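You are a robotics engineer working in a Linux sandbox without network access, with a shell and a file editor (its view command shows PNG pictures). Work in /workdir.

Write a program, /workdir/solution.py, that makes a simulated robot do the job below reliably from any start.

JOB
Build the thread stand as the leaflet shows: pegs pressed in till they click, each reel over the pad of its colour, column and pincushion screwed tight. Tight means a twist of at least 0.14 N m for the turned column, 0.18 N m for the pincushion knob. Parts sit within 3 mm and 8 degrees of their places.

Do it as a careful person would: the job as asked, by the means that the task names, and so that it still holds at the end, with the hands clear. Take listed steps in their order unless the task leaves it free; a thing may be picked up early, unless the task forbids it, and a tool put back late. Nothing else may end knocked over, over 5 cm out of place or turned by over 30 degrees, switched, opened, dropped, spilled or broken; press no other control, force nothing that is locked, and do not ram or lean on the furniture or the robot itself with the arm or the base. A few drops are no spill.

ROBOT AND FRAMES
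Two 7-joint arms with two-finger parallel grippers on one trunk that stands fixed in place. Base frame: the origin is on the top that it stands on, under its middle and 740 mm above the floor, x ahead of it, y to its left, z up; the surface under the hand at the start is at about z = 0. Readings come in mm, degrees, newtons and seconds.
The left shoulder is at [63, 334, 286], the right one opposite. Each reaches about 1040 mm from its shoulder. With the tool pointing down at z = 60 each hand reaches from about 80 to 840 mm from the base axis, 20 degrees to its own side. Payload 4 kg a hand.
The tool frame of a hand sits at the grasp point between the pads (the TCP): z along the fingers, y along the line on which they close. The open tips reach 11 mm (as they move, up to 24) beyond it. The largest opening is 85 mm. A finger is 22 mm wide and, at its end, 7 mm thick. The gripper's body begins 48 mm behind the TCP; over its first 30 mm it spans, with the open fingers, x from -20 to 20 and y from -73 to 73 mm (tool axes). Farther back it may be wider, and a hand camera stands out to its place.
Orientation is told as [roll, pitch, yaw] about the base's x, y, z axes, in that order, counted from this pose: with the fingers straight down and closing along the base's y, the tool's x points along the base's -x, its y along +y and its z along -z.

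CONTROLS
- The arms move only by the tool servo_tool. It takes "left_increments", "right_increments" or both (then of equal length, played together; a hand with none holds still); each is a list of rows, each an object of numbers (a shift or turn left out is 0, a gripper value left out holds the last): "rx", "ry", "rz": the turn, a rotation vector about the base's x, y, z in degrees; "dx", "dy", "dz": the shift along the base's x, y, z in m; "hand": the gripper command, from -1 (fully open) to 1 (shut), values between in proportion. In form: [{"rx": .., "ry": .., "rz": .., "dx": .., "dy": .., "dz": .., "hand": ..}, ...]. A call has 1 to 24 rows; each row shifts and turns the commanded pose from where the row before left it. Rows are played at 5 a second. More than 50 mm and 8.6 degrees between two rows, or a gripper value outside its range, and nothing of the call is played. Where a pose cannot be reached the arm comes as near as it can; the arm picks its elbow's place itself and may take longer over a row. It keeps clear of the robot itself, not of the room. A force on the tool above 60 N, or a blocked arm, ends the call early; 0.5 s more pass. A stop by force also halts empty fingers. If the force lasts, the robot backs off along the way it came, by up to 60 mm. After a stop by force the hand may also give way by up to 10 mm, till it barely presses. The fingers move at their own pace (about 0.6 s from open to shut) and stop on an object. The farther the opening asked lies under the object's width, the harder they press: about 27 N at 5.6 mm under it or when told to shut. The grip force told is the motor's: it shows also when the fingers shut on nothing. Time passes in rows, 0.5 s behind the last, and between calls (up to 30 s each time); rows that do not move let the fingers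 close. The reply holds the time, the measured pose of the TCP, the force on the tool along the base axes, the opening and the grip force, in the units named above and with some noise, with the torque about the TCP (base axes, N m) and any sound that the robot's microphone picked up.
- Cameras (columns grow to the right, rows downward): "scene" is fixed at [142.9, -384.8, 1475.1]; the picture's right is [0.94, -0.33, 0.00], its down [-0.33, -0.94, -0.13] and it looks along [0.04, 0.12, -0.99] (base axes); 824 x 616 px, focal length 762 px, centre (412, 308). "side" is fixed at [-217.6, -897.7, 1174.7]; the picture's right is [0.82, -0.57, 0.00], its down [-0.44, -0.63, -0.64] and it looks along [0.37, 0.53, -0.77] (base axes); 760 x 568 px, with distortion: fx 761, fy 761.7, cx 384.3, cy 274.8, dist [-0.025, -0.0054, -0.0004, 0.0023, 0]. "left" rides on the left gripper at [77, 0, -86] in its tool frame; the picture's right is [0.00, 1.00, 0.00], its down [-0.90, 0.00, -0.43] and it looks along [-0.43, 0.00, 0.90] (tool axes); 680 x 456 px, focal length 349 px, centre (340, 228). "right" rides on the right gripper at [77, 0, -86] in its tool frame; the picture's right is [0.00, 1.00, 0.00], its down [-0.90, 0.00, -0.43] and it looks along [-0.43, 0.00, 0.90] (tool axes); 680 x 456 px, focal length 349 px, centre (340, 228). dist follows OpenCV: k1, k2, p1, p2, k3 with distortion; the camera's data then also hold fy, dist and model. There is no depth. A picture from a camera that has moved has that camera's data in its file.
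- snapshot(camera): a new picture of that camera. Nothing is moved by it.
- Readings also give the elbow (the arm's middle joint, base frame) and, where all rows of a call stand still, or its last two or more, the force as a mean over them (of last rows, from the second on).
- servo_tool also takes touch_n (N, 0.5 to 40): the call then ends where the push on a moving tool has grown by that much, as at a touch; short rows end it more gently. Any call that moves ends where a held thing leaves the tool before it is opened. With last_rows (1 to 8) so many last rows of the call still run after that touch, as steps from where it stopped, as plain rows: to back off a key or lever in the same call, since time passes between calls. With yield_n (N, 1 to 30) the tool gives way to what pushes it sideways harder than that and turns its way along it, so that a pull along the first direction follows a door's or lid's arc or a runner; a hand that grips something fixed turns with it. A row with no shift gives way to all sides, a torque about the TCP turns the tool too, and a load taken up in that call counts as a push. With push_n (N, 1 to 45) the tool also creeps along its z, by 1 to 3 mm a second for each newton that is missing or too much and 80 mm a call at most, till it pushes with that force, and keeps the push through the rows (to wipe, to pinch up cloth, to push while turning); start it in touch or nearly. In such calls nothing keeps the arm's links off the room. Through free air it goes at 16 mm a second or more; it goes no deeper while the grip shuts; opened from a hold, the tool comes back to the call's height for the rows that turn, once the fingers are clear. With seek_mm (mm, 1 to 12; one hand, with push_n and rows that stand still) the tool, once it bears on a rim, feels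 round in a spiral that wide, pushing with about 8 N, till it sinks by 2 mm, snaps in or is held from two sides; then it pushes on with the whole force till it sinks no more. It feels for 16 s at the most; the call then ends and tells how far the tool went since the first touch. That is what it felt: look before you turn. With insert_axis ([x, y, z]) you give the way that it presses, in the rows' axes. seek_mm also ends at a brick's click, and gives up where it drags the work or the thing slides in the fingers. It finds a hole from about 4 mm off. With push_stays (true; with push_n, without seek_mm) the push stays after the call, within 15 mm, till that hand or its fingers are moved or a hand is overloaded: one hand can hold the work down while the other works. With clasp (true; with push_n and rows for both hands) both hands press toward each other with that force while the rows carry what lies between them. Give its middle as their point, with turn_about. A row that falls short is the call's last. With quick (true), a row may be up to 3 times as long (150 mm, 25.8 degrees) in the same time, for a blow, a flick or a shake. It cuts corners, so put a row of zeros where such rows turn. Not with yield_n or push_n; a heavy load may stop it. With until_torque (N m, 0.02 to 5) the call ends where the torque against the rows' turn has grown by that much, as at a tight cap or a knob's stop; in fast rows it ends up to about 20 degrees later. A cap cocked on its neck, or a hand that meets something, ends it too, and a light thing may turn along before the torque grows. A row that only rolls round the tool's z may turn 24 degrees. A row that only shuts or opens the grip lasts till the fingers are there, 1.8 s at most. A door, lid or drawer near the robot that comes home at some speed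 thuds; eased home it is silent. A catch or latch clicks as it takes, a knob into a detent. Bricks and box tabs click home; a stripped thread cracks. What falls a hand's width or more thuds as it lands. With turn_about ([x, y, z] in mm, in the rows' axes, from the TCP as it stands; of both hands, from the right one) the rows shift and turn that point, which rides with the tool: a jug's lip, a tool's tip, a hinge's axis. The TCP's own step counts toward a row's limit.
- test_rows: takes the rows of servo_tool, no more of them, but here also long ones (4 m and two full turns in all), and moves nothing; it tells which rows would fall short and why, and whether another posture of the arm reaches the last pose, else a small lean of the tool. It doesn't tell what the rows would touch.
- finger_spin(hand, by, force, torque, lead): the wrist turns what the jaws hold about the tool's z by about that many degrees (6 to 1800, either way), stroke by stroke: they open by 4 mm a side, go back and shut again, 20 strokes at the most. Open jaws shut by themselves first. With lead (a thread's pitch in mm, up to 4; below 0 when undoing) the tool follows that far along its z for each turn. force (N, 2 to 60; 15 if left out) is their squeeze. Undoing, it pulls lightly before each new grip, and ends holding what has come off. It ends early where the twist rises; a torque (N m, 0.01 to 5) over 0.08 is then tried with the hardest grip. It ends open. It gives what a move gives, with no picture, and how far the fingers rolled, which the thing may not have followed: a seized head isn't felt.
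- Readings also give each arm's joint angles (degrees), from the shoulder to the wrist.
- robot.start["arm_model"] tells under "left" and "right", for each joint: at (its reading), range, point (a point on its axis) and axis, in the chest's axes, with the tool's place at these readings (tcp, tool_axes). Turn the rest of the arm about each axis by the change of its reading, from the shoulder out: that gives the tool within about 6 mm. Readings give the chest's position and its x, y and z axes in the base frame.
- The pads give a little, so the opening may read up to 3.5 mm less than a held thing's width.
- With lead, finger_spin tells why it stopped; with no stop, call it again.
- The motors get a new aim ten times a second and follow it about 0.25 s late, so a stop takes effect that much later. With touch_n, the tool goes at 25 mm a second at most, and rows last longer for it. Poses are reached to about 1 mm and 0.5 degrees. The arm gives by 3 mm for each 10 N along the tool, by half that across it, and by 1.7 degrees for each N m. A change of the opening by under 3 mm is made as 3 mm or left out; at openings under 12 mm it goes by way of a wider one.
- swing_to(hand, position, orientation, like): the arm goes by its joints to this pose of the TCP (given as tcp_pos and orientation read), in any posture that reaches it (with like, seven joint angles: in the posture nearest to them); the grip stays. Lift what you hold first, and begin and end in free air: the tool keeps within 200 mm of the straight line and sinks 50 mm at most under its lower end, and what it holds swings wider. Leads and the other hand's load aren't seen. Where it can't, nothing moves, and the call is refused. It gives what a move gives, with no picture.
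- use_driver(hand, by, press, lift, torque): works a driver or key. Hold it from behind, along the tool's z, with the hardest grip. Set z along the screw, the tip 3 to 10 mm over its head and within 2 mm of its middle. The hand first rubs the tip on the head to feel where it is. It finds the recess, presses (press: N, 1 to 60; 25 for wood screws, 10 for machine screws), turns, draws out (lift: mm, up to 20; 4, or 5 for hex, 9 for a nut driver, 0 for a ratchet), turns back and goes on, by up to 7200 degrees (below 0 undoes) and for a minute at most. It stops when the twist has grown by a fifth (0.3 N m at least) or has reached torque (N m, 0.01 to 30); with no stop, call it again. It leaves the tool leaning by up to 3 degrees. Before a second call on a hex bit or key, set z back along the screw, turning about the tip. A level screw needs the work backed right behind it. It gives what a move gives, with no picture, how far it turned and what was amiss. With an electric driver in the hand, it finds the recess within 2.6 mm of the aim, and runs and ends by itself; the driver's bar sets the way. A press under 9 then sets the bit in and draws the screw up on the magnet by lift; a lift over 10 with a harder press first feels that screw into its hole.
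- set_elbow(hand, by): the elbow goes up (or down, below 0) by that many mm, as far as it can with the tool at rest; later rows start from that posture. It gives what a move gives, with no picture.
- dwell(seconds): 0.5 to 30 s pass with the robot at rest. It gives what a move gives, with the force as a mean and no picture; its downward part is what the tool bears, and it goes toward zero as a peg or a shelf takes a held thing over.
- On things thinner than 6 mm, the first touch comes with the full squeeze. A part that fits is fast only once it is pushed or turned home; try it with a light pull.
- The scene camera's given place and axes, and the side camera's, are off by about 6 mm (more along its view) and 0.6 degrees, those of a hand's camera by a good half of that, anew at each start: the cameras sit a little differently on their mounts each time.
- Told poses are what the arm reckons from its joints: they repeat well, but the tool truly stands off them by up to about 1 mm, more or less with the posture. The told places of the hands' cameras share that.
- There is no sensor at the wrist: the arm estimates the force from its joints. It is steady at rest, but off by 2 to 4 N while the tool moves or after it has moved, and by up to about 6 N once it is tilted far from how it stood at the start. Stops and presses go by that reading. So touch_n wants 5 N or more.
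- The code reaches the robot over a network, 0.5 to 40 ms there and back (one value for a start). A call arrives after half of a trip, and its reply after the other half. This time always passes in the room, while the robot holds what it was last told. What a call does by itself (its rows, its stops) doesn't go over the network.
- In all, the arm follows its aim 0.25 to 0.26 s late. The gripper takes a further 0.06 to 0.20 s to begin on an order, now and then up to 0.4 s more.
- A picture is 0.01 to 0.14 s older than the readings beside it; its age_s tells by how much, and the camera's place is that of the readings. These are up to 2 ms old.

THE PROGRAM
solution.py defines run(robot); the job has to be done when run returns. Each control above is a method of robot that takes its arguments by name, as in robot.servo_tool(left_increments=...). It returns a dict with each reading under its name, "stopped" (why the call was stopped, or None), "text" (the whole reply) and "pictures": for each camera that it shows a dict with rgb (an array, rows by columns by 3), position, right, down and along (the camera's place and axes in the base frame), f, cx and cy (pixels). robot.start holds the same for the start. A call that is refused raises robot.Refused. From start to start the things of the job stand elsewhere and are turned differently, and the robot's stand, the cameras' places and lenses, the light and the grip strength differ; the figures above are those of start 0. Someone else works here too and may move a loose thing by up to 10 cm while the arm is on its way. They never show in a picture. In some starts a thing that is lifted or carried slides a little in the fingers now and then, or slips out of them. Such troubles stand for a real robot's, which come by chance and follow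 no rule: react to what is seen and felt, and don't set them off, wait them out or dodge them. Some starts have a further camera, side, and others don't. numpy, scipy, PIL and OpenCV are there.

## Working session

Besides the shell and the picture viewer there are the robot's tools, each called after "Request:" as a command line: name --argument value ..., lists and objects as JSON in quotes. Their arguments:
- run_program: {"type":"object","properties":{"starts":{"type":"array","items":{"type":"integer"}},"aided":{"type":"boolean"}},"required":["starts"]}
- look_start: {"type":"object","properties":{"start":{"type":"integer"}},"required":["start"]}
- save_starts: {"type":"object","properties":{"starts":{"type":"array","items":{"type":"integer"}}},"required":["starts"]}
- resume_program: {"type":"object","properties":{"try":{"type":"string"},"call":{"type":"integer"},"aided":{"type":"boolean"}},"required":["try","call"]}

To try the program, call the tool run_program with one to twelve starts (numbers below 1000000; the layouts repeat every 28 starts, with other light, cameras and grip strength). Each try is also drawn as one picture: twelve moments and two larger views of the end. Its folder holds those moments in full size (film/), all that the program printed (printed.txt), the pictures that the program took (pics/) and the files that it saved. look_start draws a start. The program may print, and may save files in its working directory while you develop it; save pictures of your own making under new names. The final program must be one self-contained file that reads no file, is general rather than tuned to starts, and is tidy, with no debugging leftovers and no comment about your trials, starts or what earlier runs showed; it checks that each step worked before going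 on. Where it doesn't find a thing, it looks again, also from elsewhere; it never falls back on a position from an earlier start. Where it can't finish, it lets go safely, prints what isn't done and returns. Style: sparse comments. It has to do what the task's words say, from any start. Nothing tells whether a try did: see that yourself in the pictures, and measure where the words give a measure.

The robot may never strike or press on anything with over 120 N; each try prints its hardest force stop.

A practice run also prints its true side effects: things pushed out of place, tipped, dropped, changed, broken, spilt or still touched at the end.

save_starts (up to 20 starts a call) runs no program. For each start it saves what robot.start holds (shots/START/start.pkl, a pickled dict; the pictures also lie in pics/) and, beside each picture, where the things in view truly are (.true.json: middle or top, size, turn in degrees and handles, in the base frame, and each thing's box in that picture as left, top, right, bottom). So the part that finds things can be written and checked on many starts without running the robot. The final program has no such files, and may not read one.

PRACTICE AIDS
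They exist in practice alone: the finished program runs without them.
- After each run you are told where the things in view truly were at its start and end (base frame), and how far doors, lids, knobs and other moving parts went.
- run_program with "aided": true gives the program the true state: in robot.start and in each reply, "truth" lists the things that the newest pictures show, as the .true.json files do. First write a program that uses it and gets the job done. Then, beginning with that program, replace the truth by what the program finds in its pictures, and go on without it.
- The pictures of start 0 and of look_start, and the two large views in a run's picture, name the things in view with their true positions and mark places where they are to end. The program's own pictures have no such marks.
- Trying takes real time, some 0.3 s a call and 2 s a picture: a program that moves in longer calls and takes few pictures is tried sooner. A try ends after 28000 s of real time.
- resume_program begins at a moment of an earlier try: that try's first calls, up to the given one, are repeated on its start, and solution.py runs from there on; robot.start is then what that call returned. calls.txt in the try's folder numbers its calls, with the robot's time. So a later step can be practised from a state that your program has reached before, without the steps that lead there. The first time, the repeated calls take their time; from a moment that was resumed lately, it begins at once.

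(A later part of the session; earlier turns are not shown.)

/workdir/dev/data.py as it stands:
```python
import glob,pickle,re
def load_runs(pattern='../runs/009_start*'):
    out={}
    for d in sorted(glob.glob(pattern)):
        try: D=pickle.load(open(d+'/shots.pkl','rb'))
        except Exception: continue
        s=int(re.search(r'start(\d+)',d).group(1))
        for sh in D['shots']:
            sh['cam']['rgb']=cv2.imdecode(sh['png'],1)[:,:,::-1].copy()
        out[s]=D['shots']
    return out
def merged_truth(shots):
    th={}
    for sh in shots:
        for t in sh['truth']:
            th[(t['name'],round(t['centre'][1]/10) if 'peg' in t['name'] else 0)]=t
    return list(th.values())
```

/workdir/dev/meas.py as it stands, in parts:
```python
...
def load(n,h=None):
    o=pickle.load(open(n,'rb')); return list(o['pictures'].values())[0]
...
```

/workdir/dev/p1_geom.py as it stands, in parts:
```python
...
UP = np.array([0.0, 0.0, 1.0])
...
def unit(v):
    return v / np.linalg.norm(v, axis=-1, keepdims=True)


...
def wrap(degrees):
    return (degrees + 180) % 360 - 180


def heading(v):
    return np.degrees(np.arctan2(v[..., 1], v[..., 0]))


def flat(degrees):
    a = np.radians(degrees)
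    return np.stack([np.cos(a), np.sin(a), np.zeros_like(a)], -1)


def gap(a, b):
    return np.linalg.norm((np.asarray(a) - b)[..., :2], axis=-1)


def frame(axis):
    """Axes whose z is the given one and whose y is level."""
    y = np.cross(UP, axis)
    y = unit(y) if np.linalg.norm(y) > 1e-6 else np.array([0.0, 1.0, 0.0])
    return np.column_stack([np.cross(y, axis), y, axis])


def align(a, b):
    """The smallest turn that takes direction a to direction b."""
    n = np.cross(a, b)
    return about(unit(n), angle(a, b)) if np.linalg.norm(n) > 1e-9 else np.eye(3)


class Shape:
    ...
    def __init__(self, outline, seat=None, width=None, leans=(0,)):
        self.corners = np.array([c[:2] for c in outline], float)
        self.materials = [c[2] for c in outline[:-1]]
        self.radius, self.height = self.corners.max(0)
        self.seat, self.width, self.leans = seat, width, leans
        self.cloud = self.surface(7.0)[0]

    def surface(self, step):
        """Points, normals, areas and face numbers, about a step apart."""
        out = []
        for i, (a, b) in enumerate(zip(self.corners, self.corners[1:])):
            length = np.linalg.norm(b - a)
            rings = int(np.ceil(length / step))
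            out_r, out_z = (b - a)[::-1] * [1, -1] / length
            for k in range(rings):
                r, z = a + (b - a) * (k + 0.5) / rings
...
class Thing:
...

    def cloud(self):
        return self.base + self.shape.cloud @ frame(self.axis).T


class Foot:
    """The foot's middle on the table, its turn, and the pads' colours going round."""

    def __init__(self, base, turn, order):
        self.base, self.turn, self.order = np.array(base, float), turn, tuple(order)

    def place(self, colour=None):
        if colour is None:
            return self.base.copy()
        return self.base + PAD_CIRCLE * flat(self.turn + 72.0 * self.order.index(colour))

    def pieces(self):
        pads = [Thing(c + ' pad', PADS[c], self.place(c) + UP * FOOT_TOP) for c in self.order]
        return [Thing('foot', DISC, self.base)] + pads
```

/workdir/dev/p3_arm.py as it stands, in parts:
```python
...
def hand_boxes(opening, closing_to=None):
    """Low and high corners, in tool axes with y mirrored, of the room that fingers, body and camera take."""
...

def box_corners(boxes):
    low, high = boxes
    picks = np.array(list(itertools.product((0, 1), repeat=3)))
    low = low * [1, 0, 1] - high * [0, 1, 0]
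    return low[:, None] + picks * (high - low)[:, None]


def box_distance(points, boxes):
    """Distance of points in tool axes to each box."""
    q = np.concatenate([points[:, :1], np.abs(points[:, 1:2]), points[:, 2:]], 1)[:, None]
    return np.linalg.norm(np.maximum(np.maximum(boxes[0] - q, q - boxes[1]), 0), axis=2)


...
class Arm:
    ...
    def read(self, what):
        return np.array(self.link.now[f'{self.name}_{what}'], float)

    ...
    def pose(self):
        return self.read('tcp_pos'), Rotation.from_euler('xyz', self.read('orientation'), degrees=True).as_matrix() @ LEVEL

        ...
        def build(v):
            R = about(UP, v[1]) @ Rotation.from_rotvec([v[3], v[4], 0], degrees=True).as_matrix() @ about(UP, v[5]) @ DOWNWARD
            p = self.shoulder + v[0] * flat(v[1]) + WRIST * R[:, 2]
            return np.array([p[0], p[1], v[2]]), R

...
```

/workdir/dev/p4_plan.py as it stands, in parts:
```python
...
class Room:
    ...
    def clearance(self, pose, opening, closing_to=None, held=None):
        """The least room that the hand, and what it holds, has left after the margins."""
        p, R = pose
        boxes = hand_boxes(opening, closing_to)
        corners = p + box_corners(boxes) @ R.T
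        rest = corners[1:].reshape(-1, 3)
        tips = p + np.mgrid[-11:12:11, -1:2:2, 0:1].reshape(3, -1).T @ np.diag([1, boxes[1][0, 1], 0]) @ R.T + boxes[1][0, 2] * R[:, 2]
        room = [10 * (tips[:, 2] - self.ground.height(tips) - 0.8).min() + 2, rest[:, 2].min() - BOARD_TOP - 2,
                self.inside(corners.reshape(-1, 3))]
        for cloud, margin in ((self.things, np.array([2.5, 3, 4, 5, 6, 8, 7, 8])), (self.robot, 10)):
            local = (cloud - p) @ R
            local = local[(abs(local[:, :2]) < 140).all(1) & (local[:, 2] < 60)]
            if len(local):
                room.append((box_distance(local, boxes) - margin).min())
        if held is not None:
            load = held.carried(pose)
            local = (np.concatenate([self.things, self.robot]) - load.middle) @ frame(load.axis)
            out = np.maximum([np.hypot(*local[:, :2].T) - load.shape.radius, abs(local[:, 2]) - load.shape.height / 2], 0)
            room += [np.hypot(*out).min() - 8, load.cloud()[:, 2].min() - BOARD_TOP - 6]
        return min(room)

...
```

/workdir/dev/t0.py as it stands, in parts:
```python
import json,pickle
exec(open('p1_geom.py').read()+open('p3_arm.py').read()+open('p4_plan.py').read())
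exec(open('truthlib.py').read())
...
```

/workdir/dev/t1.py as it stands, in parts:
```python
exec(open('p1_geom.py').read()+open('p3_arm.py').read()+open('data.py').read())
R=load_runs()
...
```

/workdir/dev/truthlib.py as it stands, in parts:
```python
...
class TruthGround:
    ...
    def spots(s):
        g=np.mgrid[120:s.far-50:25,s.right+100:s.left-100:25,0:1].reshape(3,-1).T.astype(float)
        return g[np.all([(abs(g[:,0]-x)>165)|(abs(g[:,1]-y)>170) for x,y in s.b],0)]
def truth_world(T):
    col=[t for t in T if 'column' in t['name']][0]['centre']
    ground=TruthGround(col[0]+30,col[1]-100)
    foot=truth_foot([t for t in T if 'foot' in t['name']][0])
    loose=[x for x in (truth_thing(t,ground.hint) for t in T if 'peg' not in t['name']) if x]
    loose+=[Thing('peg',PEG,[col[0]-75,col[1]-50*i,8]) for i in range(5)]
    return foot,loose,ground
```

View /workdir/my/m1.png

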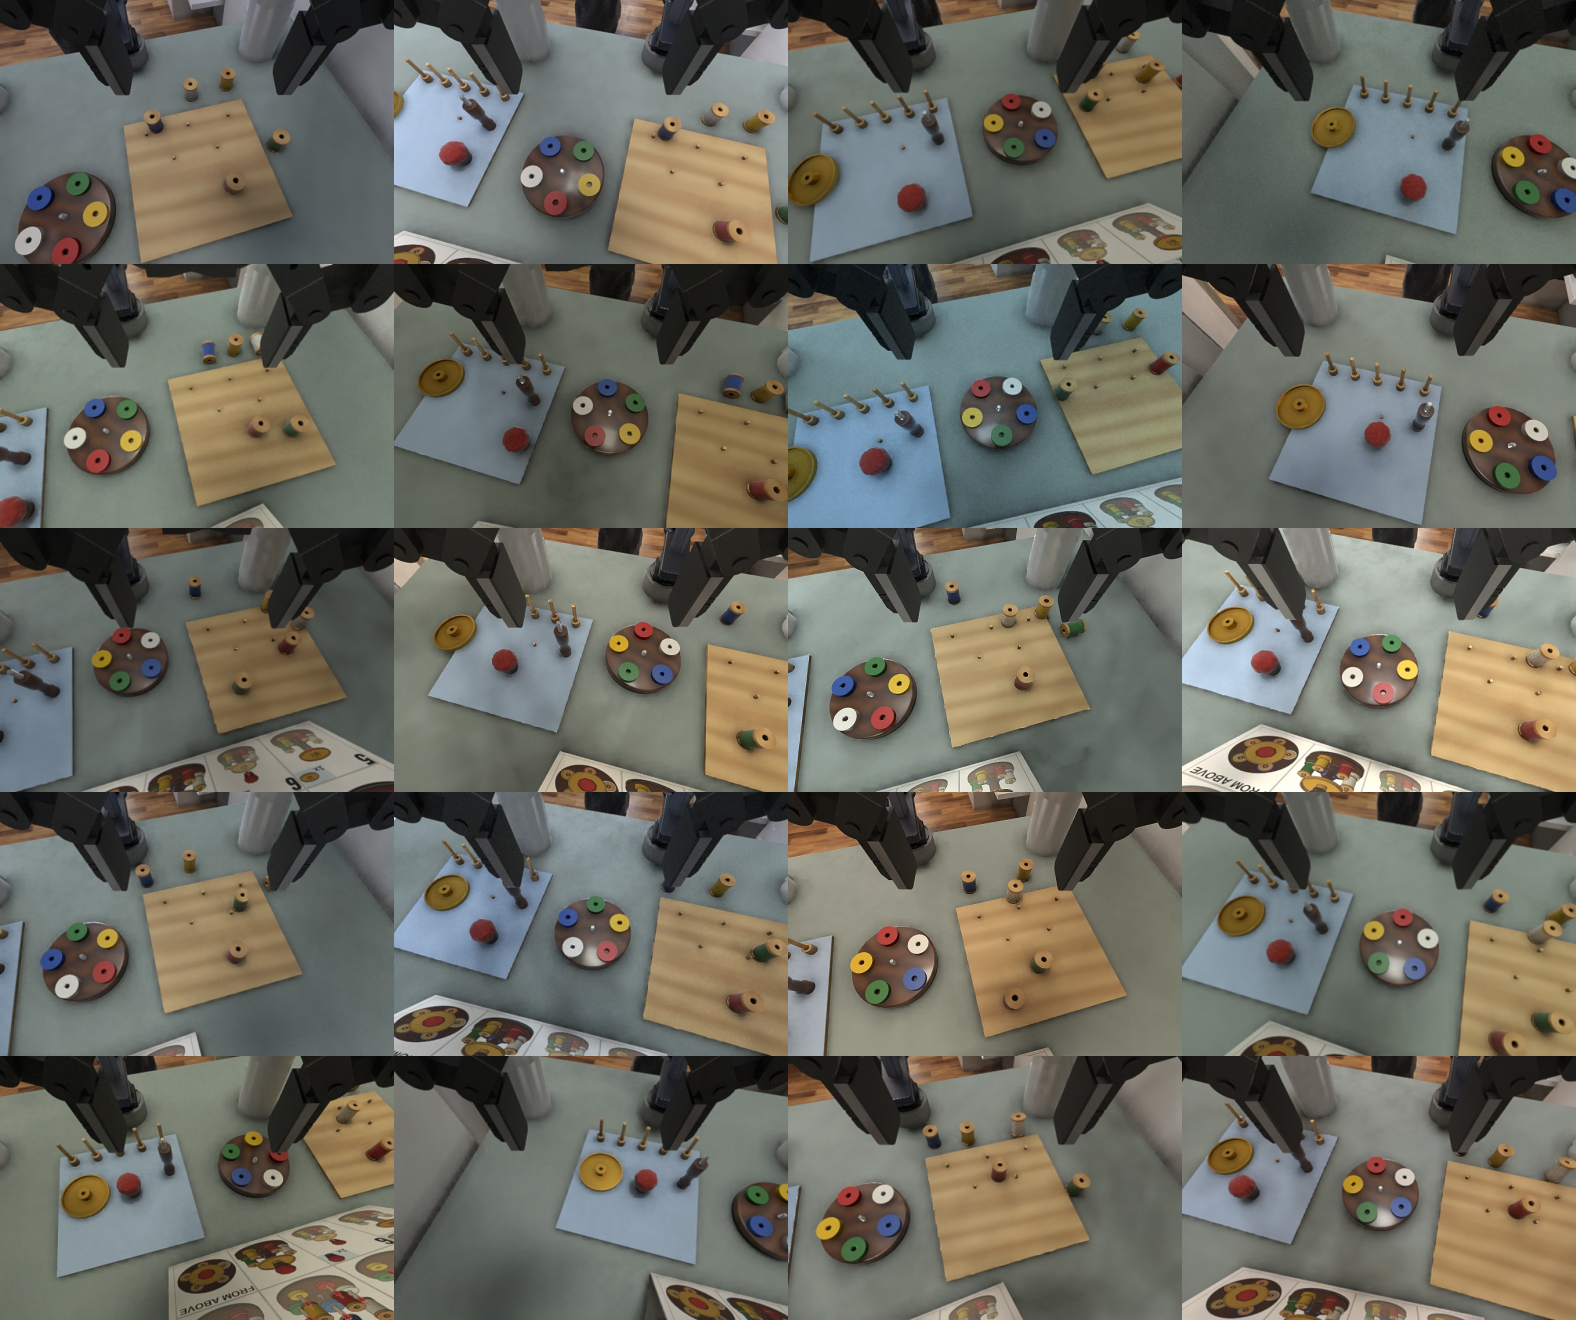

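```bash
cd /workdir/dev; python3 - <<'E'
s=open('p1_geom.py').read()
s=s.replace('''        self.cloud = self.surface(7.0)[0]
''','''        self.cloud = self.surface(7.0)[0]
        self.section = np.zeros((int(self.height * 5) + 3, int(self.radius * 5) + 3), np.uint8)
        cv2.fillPoly(self.section, [np.round(self.corners * 5 + [0, 1]).astype(np.int32)], 1)
        self.section = cv2.erode(self.section, np.ones((3, 3), np.uint8)).astype(bool)

    def contains(self, local):
        rows, columns = self.section.shape
        return self.section[np.clip(local[..., 2] * 5 + 1.5, 0, rows - 1).astype(int),
                            np.minimum(np.hypot(local[..., 0], local[..., 1]) * 5 + 0.5, columns - 1).astype(int)]
''')
s=s.replace('''    def cloud(self):
        return self.base + self.shape.cloud @ frame(self.axis).T
''','''    def cloud(self):
        return self.base + self.shape.cloud @ frame(self.axis).T

    def hides(self, points, eye):
        """Which of the points lie behind this thing, seen from the eye."""
        axes = frame(self.axis)
        local, rays = (points - self.base) @ axes, unit(eye - points) @ axes
        reach = np.hypot(self.shape.radius, self.shape.height / 2)
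        offset = UP * self.shape.height / 2 - local
        nearest = (offset * rays).sum(1)
        hidden = ((offset ** 2).sum(1) - nearest ** 2 < reach ** 2) & (nearest > -reach)
        steps = np.maximum(nearest[hidden] - reach, 0.8)[:, None] + np.arange(0, 2 * reach, 1.5)
        hidden[hidden] = self.shape.contains(local[hidden, None] + rays[hidden, None] * steps[..., None]).any(1)
        return hidden
''')
open('p1_geom.py','w').write(s)
E
cat > t2.py <<'E'
exec(open('p1_geom.py').read()+open('p3_arm.py').read()+open('data.py').read()+open('truthlib.py').read())
np.set_printoptions(precision=2,suppress=True,linewidth=200)
def proj(c,P):
    Q=P-c['position']; Z=Q@c['along']
    return np.stack([Q@c['right']/Z*c['f']+c['cx']-.5,Q@c['down']/Z*c['f']+c['cy']-.5],-1)
def handmask(sh):
    m=np.zeros((456,680),np.uint8); lo,hi=hand_boxes(sh['opening']); p,R=sh['pose']
    picks=np.array(list(itertools.product((0,1),repeat=3)))
    for l,h in zip(lo[:4],hi[:4]):
        for s in (1,-1):
            uv=proj(sh['cam'],p+((l+picks*(h-l))*[1,s,1])@R.T)
            cv2.fillConvexPoly(m,cv2.convexHull(uv.round().astype(np.int32)),1)
    return m
if __name__=='__main__':
    R=load_runs()
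    for s,shots in list(R.items())[:4]:
        T=merged_truth(shots); foot,loose,g=truth_world(T)
        for sh in shots:
            m=handmask(sh); rgb=sh['cam']['rgb']
            P=g.spots(); P=P[np.min([gap(P,t.base) for t in loose],0)>60]; P=P[gap(P,foot.base)>110]
            uv=proj(sh['cam'],P).round().astype(int); ok=(uv>0).all(1)&(uv<[680,456]).all(1); uv=uv[ok]; uv=uv[m[uv[:,1],uv[:,0]]==0]
            c=np.median(rgb[uv[:,1],uv[:,0]],0); print(s,sh['hand'][0],sh['tag'],len(uv),c,np.log(c[[0,2]]/c[1]))
    sh=R[57][0]; im=sh['cam']['rgb'][:,:,::-1].copy(); cs,_=cv2.findContours(handmask(sh),cv2.RETR_LIST,cv2.CHAIN_APPROX_NONE); cv2.drawContours(im,cs,-1,(0,255,255),1)
    ims=[im]
    for f in ('004_start9/a_pre','004_start9/d_over','006_start9/c_dish'):
        o=pickle.load(open(f'../runs/{f}.pkl','rb')); c=list(o['pictures'].values())[0]
        Rc=np.column_stack([c['right'],c['down'],c['along']]); Rt=Rc@np.column_stack([[0,1,0],[-.903,0,-.4297],[-.4297,0,.903]]).T
        sh=dict(cam=c,pose=(c['position']-Rt@[77,0,-86.5],Rt),opening={'a':40,'d':8,'c':23}[f.split('/')[1][0]])
        im=c['rgb'][:,:,::-1].copy(); cs,_=cv2.findContours(handmask(sh),cv2.RETR_LIST,cv2.CHAIN_APPROX_NONE); cv2.drawContours(im,cs,-1,(0,255,255),1); ims.append(im)
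    cv2.imwrite('../my/m1.png',np.vstack([np.hstack(ims[:2]),np.hstack(ims[2:])]))
E
python3 t2.py
```

```text
56 r A 118 [145. 155. 153.] [-0.07 -0.01]
56 l A 89 [112. 121. 123.] [-0.08  0.02]
56 l C 83 [102. 110. 111.] [-0.08  0.01]
56 l B 107 [109. 119. 119.] [-0.09  0.  ]
56 l G 115 [109. 117. 118.] [-0.07  0.01]
56 l F0 66 [113.  123.5 122.5] [-0.09 -0.01]
56 l F1 66 [118.5 129.  129. ] [-0.08  0.  ]
56 l F2 63 [109. 118. 118.] [-0.08  0.  ]
56 r C 118 [137.5 147.  145. ] [-0.07 -0.01]
56 r D 113 [132. 142. 142.] [-0.07  0.  ]
56 r E 93 [141. 150. 148.] [-0.06 -0.01]
56 r B 78 [126.5 136.  134.5] [-0.07 -0.01]
56 r G 93 [124. 133. 132.] [-0.07 -0.01]
56 r F0 76 [126.  137.5 136. ] [-0.09 -0.01]
56 r F1 57 [120. 131. 129.] [-0.09 -0.02]
56 r F2 46 [129.5 140.  138.5] [-0.08 -0.01]
57 l A 54 [114. 123. 114.] [-0.08 -0.08]
57 r A 51 [106. 118. 108.] [-0.11 -0.09]
57 l C 44 [112.5 121.5 112. ] [-0.08 -0.08]
57 l D 50 [103. 110. 102.] [-0.07 -0.08]
57 l E 53 [ 93. 101.  94.] [-0.08 -0.07]
57 l B 31 [ 98. 106.  98.] [-0.08 -0.08]
57 l G 26 [ 97.  105.   97.5] [-0.08 -0.07]
57 l F0 25 [109. 118. 109.] [-0.08 -0.08]
57 l F1 21 [122. 133. 123.] [-0.09 -0.08]
57 l F2 22 [102.5 111.5 103. ] [-0.08 -0.08]
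57 r C 48 [104.  115.5 106.5] [-0.1  -0.08]
57 r B 54 [ 99.5 109.5 101. ] [-0.1  -0.08]
57 r G 58 [90. 99. 91.] [-0.1  -0.08]
57 r F0 24 [119.5 132.  121. ] [-0.1  -0.09]
57 r F1 24 [106. 115. 107.] [-0.08 -0.07]
57 r F2 12 [125.  137.  125.5] [-0.09 -0.09]
58 r A 105 [94. 99. 88.] [-0.05 -0.12]
58 l A 92 [117. 128. 117.] [-0.09 -0.09]
58 l C 94 [113.5 123.  113.5] [-0.08 -0.08]
58 l B 95 [118. 129. 118.] [-0.09 -0.09]
58 l G 92 [127.5 139.5 127.5] [-0.09 -0.09]
58 l F0 55 [123. 134. 124.] [-0.09 -0.08]
58 l F1 31 [127. 138. 127.] [-0.08 -0.08]
58 l F2 39 [125. 135. 125.] [-0.08 -0.08]
58 r C 113 [84. 89. 79.] [-0.06 -0.12]
58 r D 89 [86. 91. 81.] [-0.06 -0.12]
58 r E 71 [ 96. 100.  90.] [-0.04 -0.11]
58 r B 79 [ 99. 105.  94.] [-0.06 -0.11]
58 r G 76 [ 94.5 100.   89.5] [-0.06 -0.11]
58 r F0 61 [101. 106.  96.] [-0.05 -0.1 ]
58 r F1 47 [93. 99. 89.] [-0.06 -0.11]
58 r F2 36 [92.  98.  87.5] [-0.06 -0.11]
59 l A 107 [111. 140. 144.] [-0.23  0.03]
59 r A 95 [110. 116. 107.] [-0.05 -0.08]
59 l C 101 [109. 137. 141.] [-0.23  0.03]
59 l D 80 [ 99. 126. 131.] [-0.24  0.04]
59 l E 64 [106.5 133.  138.5] [-0.22  0.04]
59 l B 78 [107. 134. 139.] [-0.23  0.04]
59 l G 65 [108. 135. 140.] [-0.22  0.04]
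59 l F0 56 [119. 148. 154.] [-0.22  0.04]
59 l F1 36 [115.5 145.  149.5] [-0.23  0.03]
59 l F2 47 [106. 133. 138.] [-0.23  0.04]
59 r C 93 [122. 127. 118.] [-0.04 -0.07]
59 r B 101 [125. 129. 121.] [-0.03 -0.06]
59 r G 110 [110.5 115.  107.5] [-0.04 -0.07]
59 r F0 58 [128.5 134.  124.5] [-0.04 -0.07]
59 r F1 47 [130. 136. 126.] [-0.05 -0.08]
59 r F2 22 [118. 123. 114.] [-0.04 -0.08]
```

View /workdir/my/m1.png

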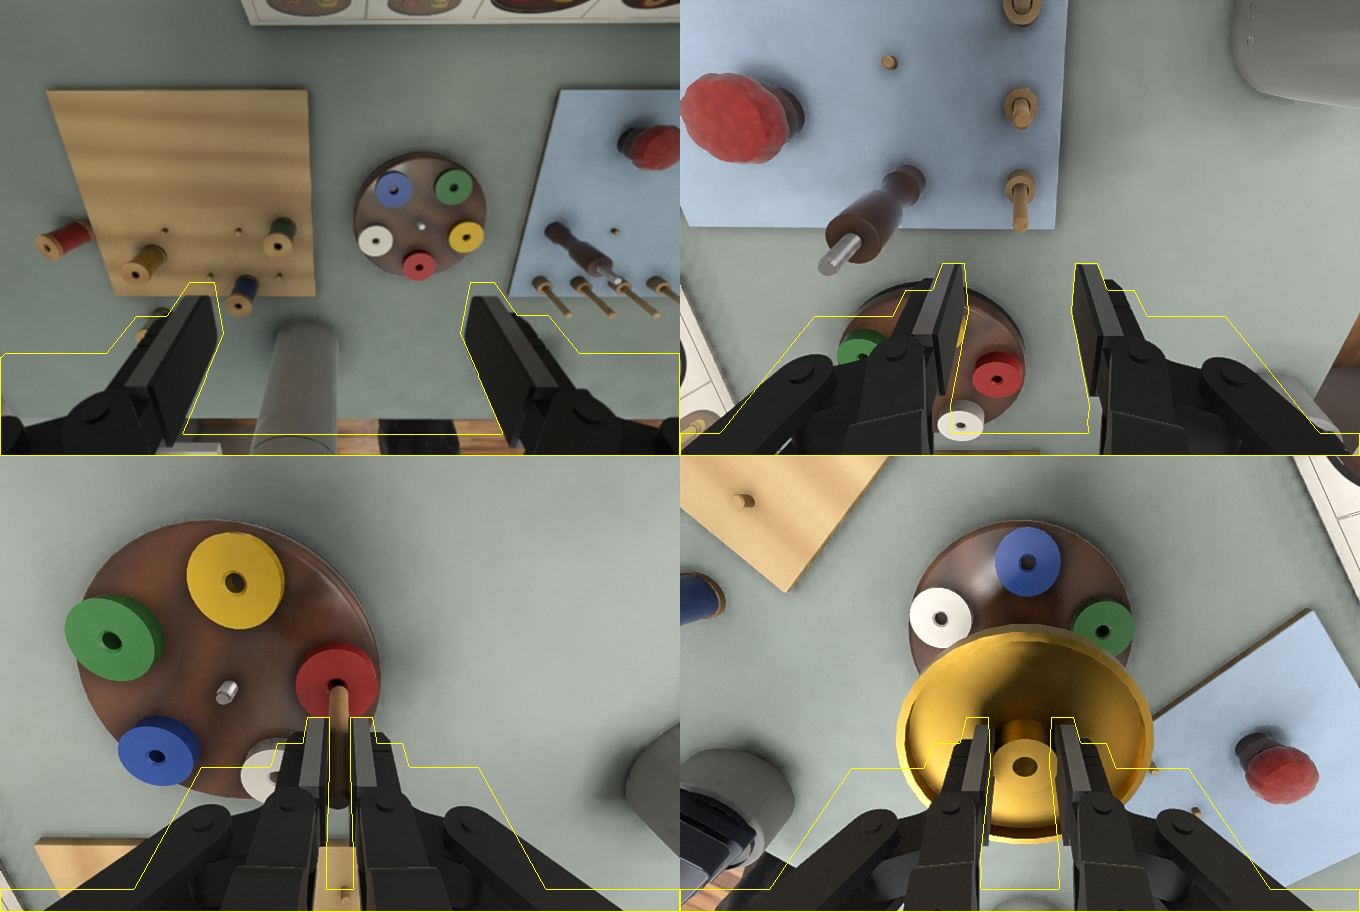

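```bash
cd /workdir/dev; cat > p2a_view.py <<'E'


# ---------------------------------------------------------------- cameras

class Eye:
    """What is learnt about a hand's camera: how it sits off its told place, and its colour cast."""

    def __init__(self):
        self.trim = np.zeros(6)
        self.cast = None
        self.level = None


class View:
    def __init__(self, picture, eye, pose, opening):
        self.picture, self.eye, self.pose, self.opening = picture, eye, pose, opening
        self.rgb = picture['rgb'].astype(np.float32)
        self.size = np.array(self.rgb.shape[1::-1])
        self.told = np.column_stack([picture[k] for k in ('right', 'down', 'along')])
        self.opponents = self.rgb @ np.array([[0.33, 1, 0], [0.34, -1, -1], [0.33, 0, 1]], np.float32)
        self.clear = np.ones(self.rgb.shape[:2], np.uint8)
        for corners in self.hand():
            uv = self.project(pose[0] + box_corners(corners) @ pose[1].T)
            cv2.fillConvexPoly(self.clear, cv2.convexHull(uv.round().astype(np.int32)), 0)
        self.clear = cv2.erode(self.clear, np.ones((5, 5), np.uint8), borderValue=0).astype(bool)
        self.odds = None

    def hand(self):
        low, high = hand_boxes(self.opening)
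        return [np.array([a, b]) * [1, side, 1] for a, b in zip(low[:4], high[:4]) for side in (1, -1)]

    def camera(self, trim=0.0):
        trim = self.eye.trim + trim
        return self.picture['position'] + self.told @ trim[:3], self.told @ Rotation.from_rotvec(trim[3:], degrees=True).as_matrix()

    def project(self, points, trim=0.0):
        place, axes = self.camera(trim)
        q, lens = (points - place) @ axes, self.picture
        x, y = (np.clip(q[..., i] / np.maximum(q[..., 2], 1), -5, 5) for i in (0, 1))
        if lens.get('dist') is not None:
            k1, k2, p1, p2, k3 = lens['dist']
            r2 = np.minimum(x * x + y * y, 2)
            k = 1 + r2 * (k1 + r2 * (k2 + r2 * k3))
            x, y = x * k + 2 * p1 * x * y + p2 * (r2 + 2 * x * x), y * k + p1 * (r2 + 2 * y * y) + 2 * p2 * x * y
        return np.stack([x * lens['f'] + lens['cx'] - 0.5, y * lens.get('fy', lens['f']) + lens['cy'] - 0.5], -1)

    def pixels(self, points):
        """Rows and columns of the points, and whether the picture shows them past the fingers."""
        column, row = np.moveaxis(np.clip(self.project(points).round(), 0, self.size - 1).astype(int), -1, 0)
        return row, column, self.clear[row, column]

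    def sees(self, points, things):
        """Which points are in the picture and hidden by neither the hand nor the things."""
        place = self.camera()[0]
        uv = self.project(points)
        seen = ((uv > 4) & (uv < self.size - 5)).all(1)
        start, rays = (place - self.pose[0]) @ self.pose[1], (points - place) @ self.pose[1]
        for corners in self.hand():
            cuts = (corners[:, None] - start) / np.where(abs(rays) < 1e-9, 1e-9, rays)
            enter, leave = cuts.min(0).max(1), cuts.max(0).min(1)
            seen &= ~((enter < leave) & (enter < 1) & (leave > 0))
        for thing in things:
            if seen.any():
                seen[seen] = ~thing.hides(points[seen], place)
        return seen

    def edges(self, uv, normals, reach):
        """Contrast along each normal, in steps of half a pixel."""
        steps = np.arange(-reach - 1, reach + 1.01, 0.5)
        across = normals[:, ::-1] * [1, -1]
        lines = (uv[:, None, None] + across[:, None, None] * np.array([-1.0, 0, 1])[:, None, None]
                 + normals[:, None, None] * steps[:, None]).astype(np.float32)
        colours = cv2.remap(self.opponents, lines.reshape(len(uv), -1, 2), None, cv2.INTER_CUBIC, borderMode=cv2.BORDER_REPLICATE)
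        colours = colours.reshape(len(uv), 3, -1, 3).mean(1)
        change = (colours[:, 4:] - colours[:, :-4]) * [1, 1.3, 1.3]
        return steps[2:-2], np.linalg.norm(change, axis=2) / (colours[..., 0].mean(1, keepdims=True) + 25)


def contour(thing, place, step):
    """Points and tangents of the rims and of the outline, seen from a place."""
    axes, shape = frame(thing.axis), thing.shape
    eye = (place - thing.base) @ axes
    points, tangents = [], []
    for r, z in shape.rims:
        n = int(np.clip(2 * np.pi * r / step, 10, 72))
        turns = (np.arange(n) + 0.5) * 360 / n
        points.append(flat(turns) * r + UP * z)
        tangents.append(flat(turns + 90))
    for a, b in zip(shape.corners, shape.corners[1:]):
        dr, dz = b - a
        cosine = (a[0] + dr / dz * (eye[2] - a[1])) / max(np.hypot(*eye[:2]), 1e-6) if dz > 2 else 1
        if abs(cosine) < 0.97:
            n = int(np.ceil(dz / step))
            r, z = (a + (b - a) * ((np.arange(n) + 0.5) / n)[:, None]).T
            for out in flat(heading(eye) + np.degrees(np.arccos(cosine)) * np.array([1, -1])):
                points.append(out * r[:, None] + UP * z[:, None])
                tangents.append(np.tile(unit(out * dr + UP * dz), (n, 1)))
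    return thing.base + np.concatenate(points) @ axes.T, np.concatenate(tangents) @ axes.T


def fit(build, spread, views, others=(), slack=3.0, trimmed=False):
    """Moves the things that build(x) gives until their contours lie on the pictures' edges.

    x starts at zero with the given spread; if trimmed, its last six numbers adjust the camera.
    Returns x, its uncertainty, and the share of the contours that found an edge.
    """
    spread = np.array(spread, float)
    x, nudges = np.zeros(len(spread)), np.diag(np.full(len(spread), 0.05))
    for width in slack * np.array([1, 0.7, 0.45, 0.3, 0, 0]):
        variants = [(build(v), v[-6:] if trimmed else 0.0) for v in [x, *(x + nudges)]]
        things, trim = variants[0]
        found = []
        for view in views:
            place = view.camera(trim)[0]
            scale = view.picture['f'] / np.linalg.norm(things[0].middle - place)
            lines = [contour(thing, place, 5 / scale) for thing in things]
            points, tangents = (np.concatenate(column) for column in zip(*lines))
            seen = view.sees(points, [*things, *others])
            if seen.sum() < 8:
                continue
            uv = np.array([view.project(np.concatenate([new.base + (line[0] - old.base) @ align(old.axis, new.axis).T
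                                                        for line, old, new in zip(lines, things, moved)])[seen], shift)
                           for moved, shift in variants])
            normals = unit(view.project(points[seen] + tangents[seen] * 0.2, trim) - uv[0])[:, ::-1] * [1, -1]
            blur = max(width * scale, 1.0)
            steps, contrast = view.edges(uv[0], normals, np.ceil(2 * blur) + 1)
            inner = contrast[:, 1:-1]
            peaks = (inner >= contrast[:, :-2]) & (inner >= contrast[:, 2:])
            best = (peaks * np.sqrt(inner) * np.exp(-0.5 * (steps[1:-1] / blur) ** 2)).argmax(1) + 1
            before, at, after = (contrast[np.arange(len(best)), best + k] for k in (-1, 0, 1))
            miss = steps[best] + 0.25 * np.clip((after - before) / np.maximum(2 * at - before - after, 1e-6), -1, 1)
            strength = np.clip((at - 0.04) / 0.15, 0, 1) * peaks.any(1)
            found.append((((uv[1:] - uv[0]) * normals).sum(2).T / 0.05, miss, strength, np.full(len(miss), 0.6 * blur)))
        if not found:
            return x, spread, 0.0
        slopes, miss, strength, scatter = (np.concatenate(column) for column in zip(*found))
        change = np.zeros(len(x))
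        for _ in range(4):
            weights = strength / (scatter ** 2 + (miss - slopes @ change) ** 2) / 3
            firmness = slopes.T @ (slopes * weights[:, None]) + np.diag(spread ** -2)
            change = np.linalg.solve(firmness, slopes.T @ (weights * miss) - x / spread ** 2)
        x = x + change
    support = np.mean(np.minimum(2 * strength, 1) * (abs(miss - slopes @ change) < 1.0))
    return x, np.sqrt(np.diag(np.linalg.inv(firmness))), support
E
python3 - <<'E'
s=open('p1_geom.py').read()
s=s.replace('''        self.seat, self.width, self.leans = seat, width, leans
''','''        self.seat, self.width, self.leans = seat, width, leans
        slopes = heading(np.diff(self.corners, axis=0))
        self.rims = [corner for i, corner in enumerate(self.corners[1:-1])
                     if wrap(slopes[i + 1] - slopes[i]) > 40 or self.materials[i] != self.materials[i + 1]]
''')
open('p1_geom.py','w').write(s)
s=open('p3_arm.py').read()
old=s[s.index("def box_corners"):s.index("def box_distance")]
s=s.replace(old,'''def box_corners(box):
    low, high = np.asarray(box)[..., None, :]
    return low + np.array(list(itertools.product((0, 1), repeat=3))) * (high - low)


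''')
open('p3_arm.py','w').write(s)
s=open('p4_plan.py').read()
s=s.replace("corners = p + box_corners(boxes) @ R.T","corners = p + box_corners([boxes[0] * [1, 0, 1] - boxes[1] * [0, 1, 0], boxes[1]]) @ R.T")
open('p4_plan.py','w').write(s)
E
cat > lib.py <<'E'
import time,sys,os
for f in ('p1_geom','p3_arm','p2a_view','p2b_find','p4_plan','data','truthlib'):
    if os.path.exists(f+'.py'): exec(compile(open(f+'.py').read(),f+'.py','exec'))
np.set_printoptions(precision=2,suppress=True,linewidth=200)
def make_views(shots):
    eyes={'left':Eye(),'right':Eye()}; out=[]
    for sh in shots:
        v=View(sh['cam'],eyes[sh['hand']],sh['pose'],sh['opening']); v.tag=sh['tag']; v.name=sh['hand']; v.truth=sh['truth']; out.append(v)
    return eyes,out
def draw(view,things,others=(),zoom=3,pad=25,size=None):
    P=[]
    for t in things:
        p,_=contour(t,view.camera()[0],1.5); P.append(p[view.sees(p,[*things,*others])])
    uv=view.project(np.concatenate(P))
    if len(uv)<3: return None
    lo=np.maximum(uv.min(0)-pad,0).astype(int); hi=np.minimum(uv.max(0)+pad,view.size).astype(int)
    if size: zoom=size/(hi-lo).max()
    im=cv2.resize(view.picture['rgb'][lo[1]:hi[1],lo[0]:hi[0],::-1],None,fx=zoom,fy=zoom,interpolation=cv2.INTER_CUBIC)
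    for q in (uv-lo+.5)*zoom-.5: cv2.circle(im,tuple((q*16).round().astype(int)),14,(255,0,255),-1,cv2.LINE_AA,4)
    return im
def sheet(ims,cols,name='../my/m1.png'):
    ims=[i for i in ims if i is not None]
    H=max(i.shape[0] for i in ims); W=max(i.shape[1] for i in ims)
    ims=[np.pad(i,((0,H-i.shape[0]),(0,W-i.shape[1]),(0,0))) for i in ims]
    while len(ims)%cols: ims.append(np.zeros_like(ims[0]))
    cv2.imwrite(name,np.vstack([np.hstack(ims[i:i+cols]) for i in range(0,len(ims),cols)]))
E
cat > t3.py <<'E'
exec(open('lib.py').read())
R=load_runs(); ims=[]
for s,shots in R.items():
    eyes,views=make_views(shots); foot,loose,g=truth_world(merged_truth(shots))
    for h in eyes:
        t0=time.time(); vs=[v for v in views if v.name==h and v.tag[0]=='F']
        x,sd,sup=fit(lambda x:Foot(foot.base+x[:3],foot.turn+x[3],foot.order).pieces(),[5,5,.5,3,3,3,3,.4,.4,.4],vs,slack=4,trimmed=True)
        eyes[h].trim+=x[-6:]
        f2=Foot(foot.base+x[:3],foot.turn+x[3],foot.order)
        per=[fit(lambda x:Foot(f2.base+x[:3],f2.turn+x[3],f2.order).pieces(),[3,3,3,3],[v],slack=1)[0][:3] for v in vs]
        print(s,h[0],x[:4],x[4:],'sd',sd[4:],'%.2f'%sup,*per,'%.1fs'%(time.time()-t0))
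        if s==57: ims+=[draw(v,f2.pieces(),size=600) for v in vs]
sheet(ims,3)
E
python3 t3.py
```

```text
56 l [ 0.14  1.36 -0.24  0.29] [ 2.14 -3.68 -5.79 -0.33  0.12 -0.34] sd [0.92 0.81 0.5  0.15 0.21 0.34] 0.80 [-0.49 -0.04 -1.37] [ 0.12  0.55 -0.26] [0.04 0.01 0.17] 0.3s
56 r [ 0.02  0.08 -0.15 -0.26] [ 0.31 -0.98 -6.12  0.2   0.06 -0.08] sd [0.31 0.38 0.47 0.07 0.08 0.3 ] 0.84 [-0.81 -0.53 -2.01] [ 0.05  0.03 -0.06] [0.03 0.07 0.15] 0.3s
57 l [ 1.55  0.52 -0.05 -0.28] [-0.33 -1.32 -2.82  0.12 -0.04 -0.1 ] sd [0.32 0.37 0.47 0.07 0.09 0.31] 0.79 [-0.67  0.48 -1.81] [ 0.03 -0.   -0.21] [0.14 0.08 0.5 ] 0.3s
57 r [ 0.78 -0.77 -0.14 -0.63] [ 3.07  2.48 -4.73  0.03  0.19  0.24] sd [0.32 0.38 0.47 0.07 0.09 0.31] 0.79 [-0.2  -1.02 -2.1 ] [ 0.02  0.05 -0.08] [-0.04  0.06  0.18] 0.3s
58 l [ 0.58  0.26 -0.48 -0.6 ] [ -2.48   2.11 -18.24   0.12   0.23  -0.05] sd [0.35 0.4  0.47 0.07 0.09 0.32] 0.80 [-0.28  0.56 -1.48] [ 0.01 -0.02 -0.13] [ 0.13 -0.05  0.38] 0.3s
58 r [ 0.45 -1.08 -0.4  -0.83] [  0.2    0.05 -15.67   0.1    0.04   0.09] sd [0.34 0.39 0.47 0.07 0.09 0.31] 0.87 [-0.3  -0.54 -1.58] [-0.03  0.06 -0.46] [-0.06  0.13  0.5 ] 0.3s
59 l [ 0.63 -0.3  -0.27 -0.07] [ -1.52  -0.23 -10.75   0.4   -0.02  -0.09] sd [0.33 0.38 0.47 0.07 0.09 0.31] 0.86 [-0.42  0.36 -1.15] [ 0.03 -0.03 -0.24] [0.14 0.08 0.51] 0.3s
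59 r [-0.44 -1.01  0.06  0.14] [-0.4  -1.6   1.64 -0.06  0.18  0.23] sd [0.29 0.36 0.46 0.07 0.08 0.3 ] 0.84 [-0.25 -0.8  -1.88] [0.05 0.04 0.1 ] [-0.04  0.05  0.2 ] 0.3s
60 l [-0.43 -0.96 -0.37  0.27] [  3.16  -1.05 -15.19  -0.44  -0.09   0.02] sd [0.35 0.4  0.47 0.07 0.09 0.32] 0.81 [-0.32  0.68 -1.98] [ 0.07 -0.01 -0.12] [ 0.18 -0.02  0.6 ] 0.3s
60 r [-0.21  0.44 -0.13  0.42] [ 4.01  1.73 -4.18 -0.05 -0.02  0.18] sd [0.31 0.37 0.47 0.07 0.09 0.3 ] 0.86 [-0.36 -1.06 -2.41] [-0.07  0.1  -0.5 ] [-0.08  0.11  0.46] 0.3s
62 l [-1.18  0.25 -0.21  0.12] [ 3.62 -2.23 -9.21  0.1  -0.31  0.07] sd [0.31 0.37 0.47 0.07 0.09 0.31] 0.90 [-0.33  0.8  -1.93] [ 0.05  0.02 -0.22] [0.12 0.02 0.41] 0.3s
62 r [-1.01  1.77  0.04  0.06] [-0.48 -1.55  0.51  0.28  0.16 -0.05] sd [0.3  0.36 0.46 0.07 0.09 0.31] 0.83 [-0.65 -0.79 -2.09] [0.06 0.02 0.03] [0.   0.07 0.21] 0.3s
63 l [ 1.28  0.74 -0.23 -0.08] [ 1.58 -0.17 -9.46 -0.05 -0.15  0.08] sd [0.33 0.38 0.47 0.07 0.09 0.31] 0.83 [-0.35  0.91 -2.08] [ 0.05  0.02 -0.23] [0.13 0.02 0.4 ] 0.3s
63 r [ 1.11 -0.44 -0.16 -0.16] [ 1.04 -2.29 -7.56 -0.1   0.15  0.25] sd [0.32 0.38 0.47 0.07 0.09 0.31] 0.83 [-0.36 -0.57 -1.54] [-0.    0.09 -0.27] [-0.04  0.11  0.41] 0.3s
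65 l [ 1.05 -0.56 -0.22 -0.69] [ 0.1   0.91 -8.    0.24 -0.02 -0.04] sd [0.3  0.37 0.47 0.07 0.08 0.31] 0.89 [-0.4   0.72 -1.61] [ 0.09  0.02 -0.47] [0.17 0.   0.65] 0.3s
65 r [-0.74 -1.19 -0.08 -0.44] [ 1.67 -0.44 -3.63 -0.07  0.01  0.17] sd [0.33 0.38 0.47 0.07 0.09 0.31] 0.74 [-0.37 -0.56 -1.48] [0.04 0.03 0.16] [-0.04  0.05  0.11] 0.3s
66 l [ 0.2  -0.06 -0.15  0.37] [ 0.61  0.25 -5.94  0.15 -0.13  0.01] sd [0.32 0.37 0.47 0.07 0.09 0.32] 0.84 [-1.05  0.38 -2.07] [ 0.07  0.08 -0.48] [0.14 0.15 0.64] 0.3s
66 r [ 0.35 -1.   -0.29  0.31] [  1.05  -3.57 -13.31  -0.18   0.16  -0.  ] sd [0.35 0.39 0.47 0.07 0.09 0.32] 0.82 [-0.13 -0.7  -1.74] [-0.04  0.   -0.21] [-0.07  0.09  0.43] 0.3s
67 l [ 0.23 -0.07  0.14  0.01] [-3.22 -2.19  4.67 -0.23 -0.46 -0.08] sd [0.29 0.35 0.46 0.07 0.08 0.3 ] 0.78 [-0.3   0.66 -1.49] [ 0.06 -0.   -0.32] [0.17 0.05 0.75] 0.3s
67 r [-1.52 -0.38 -0.04 -0.15] [-2.44  0.36 -1.63  0.1   0.21  0.23] sd [0.31 0.37 0.47 0.07 0.09 0.31] 0.82 [-0.39 -0.59 -1.59] [0.04 0.01 0.03] [-0.03  0.04  0.15] 0.3s
```

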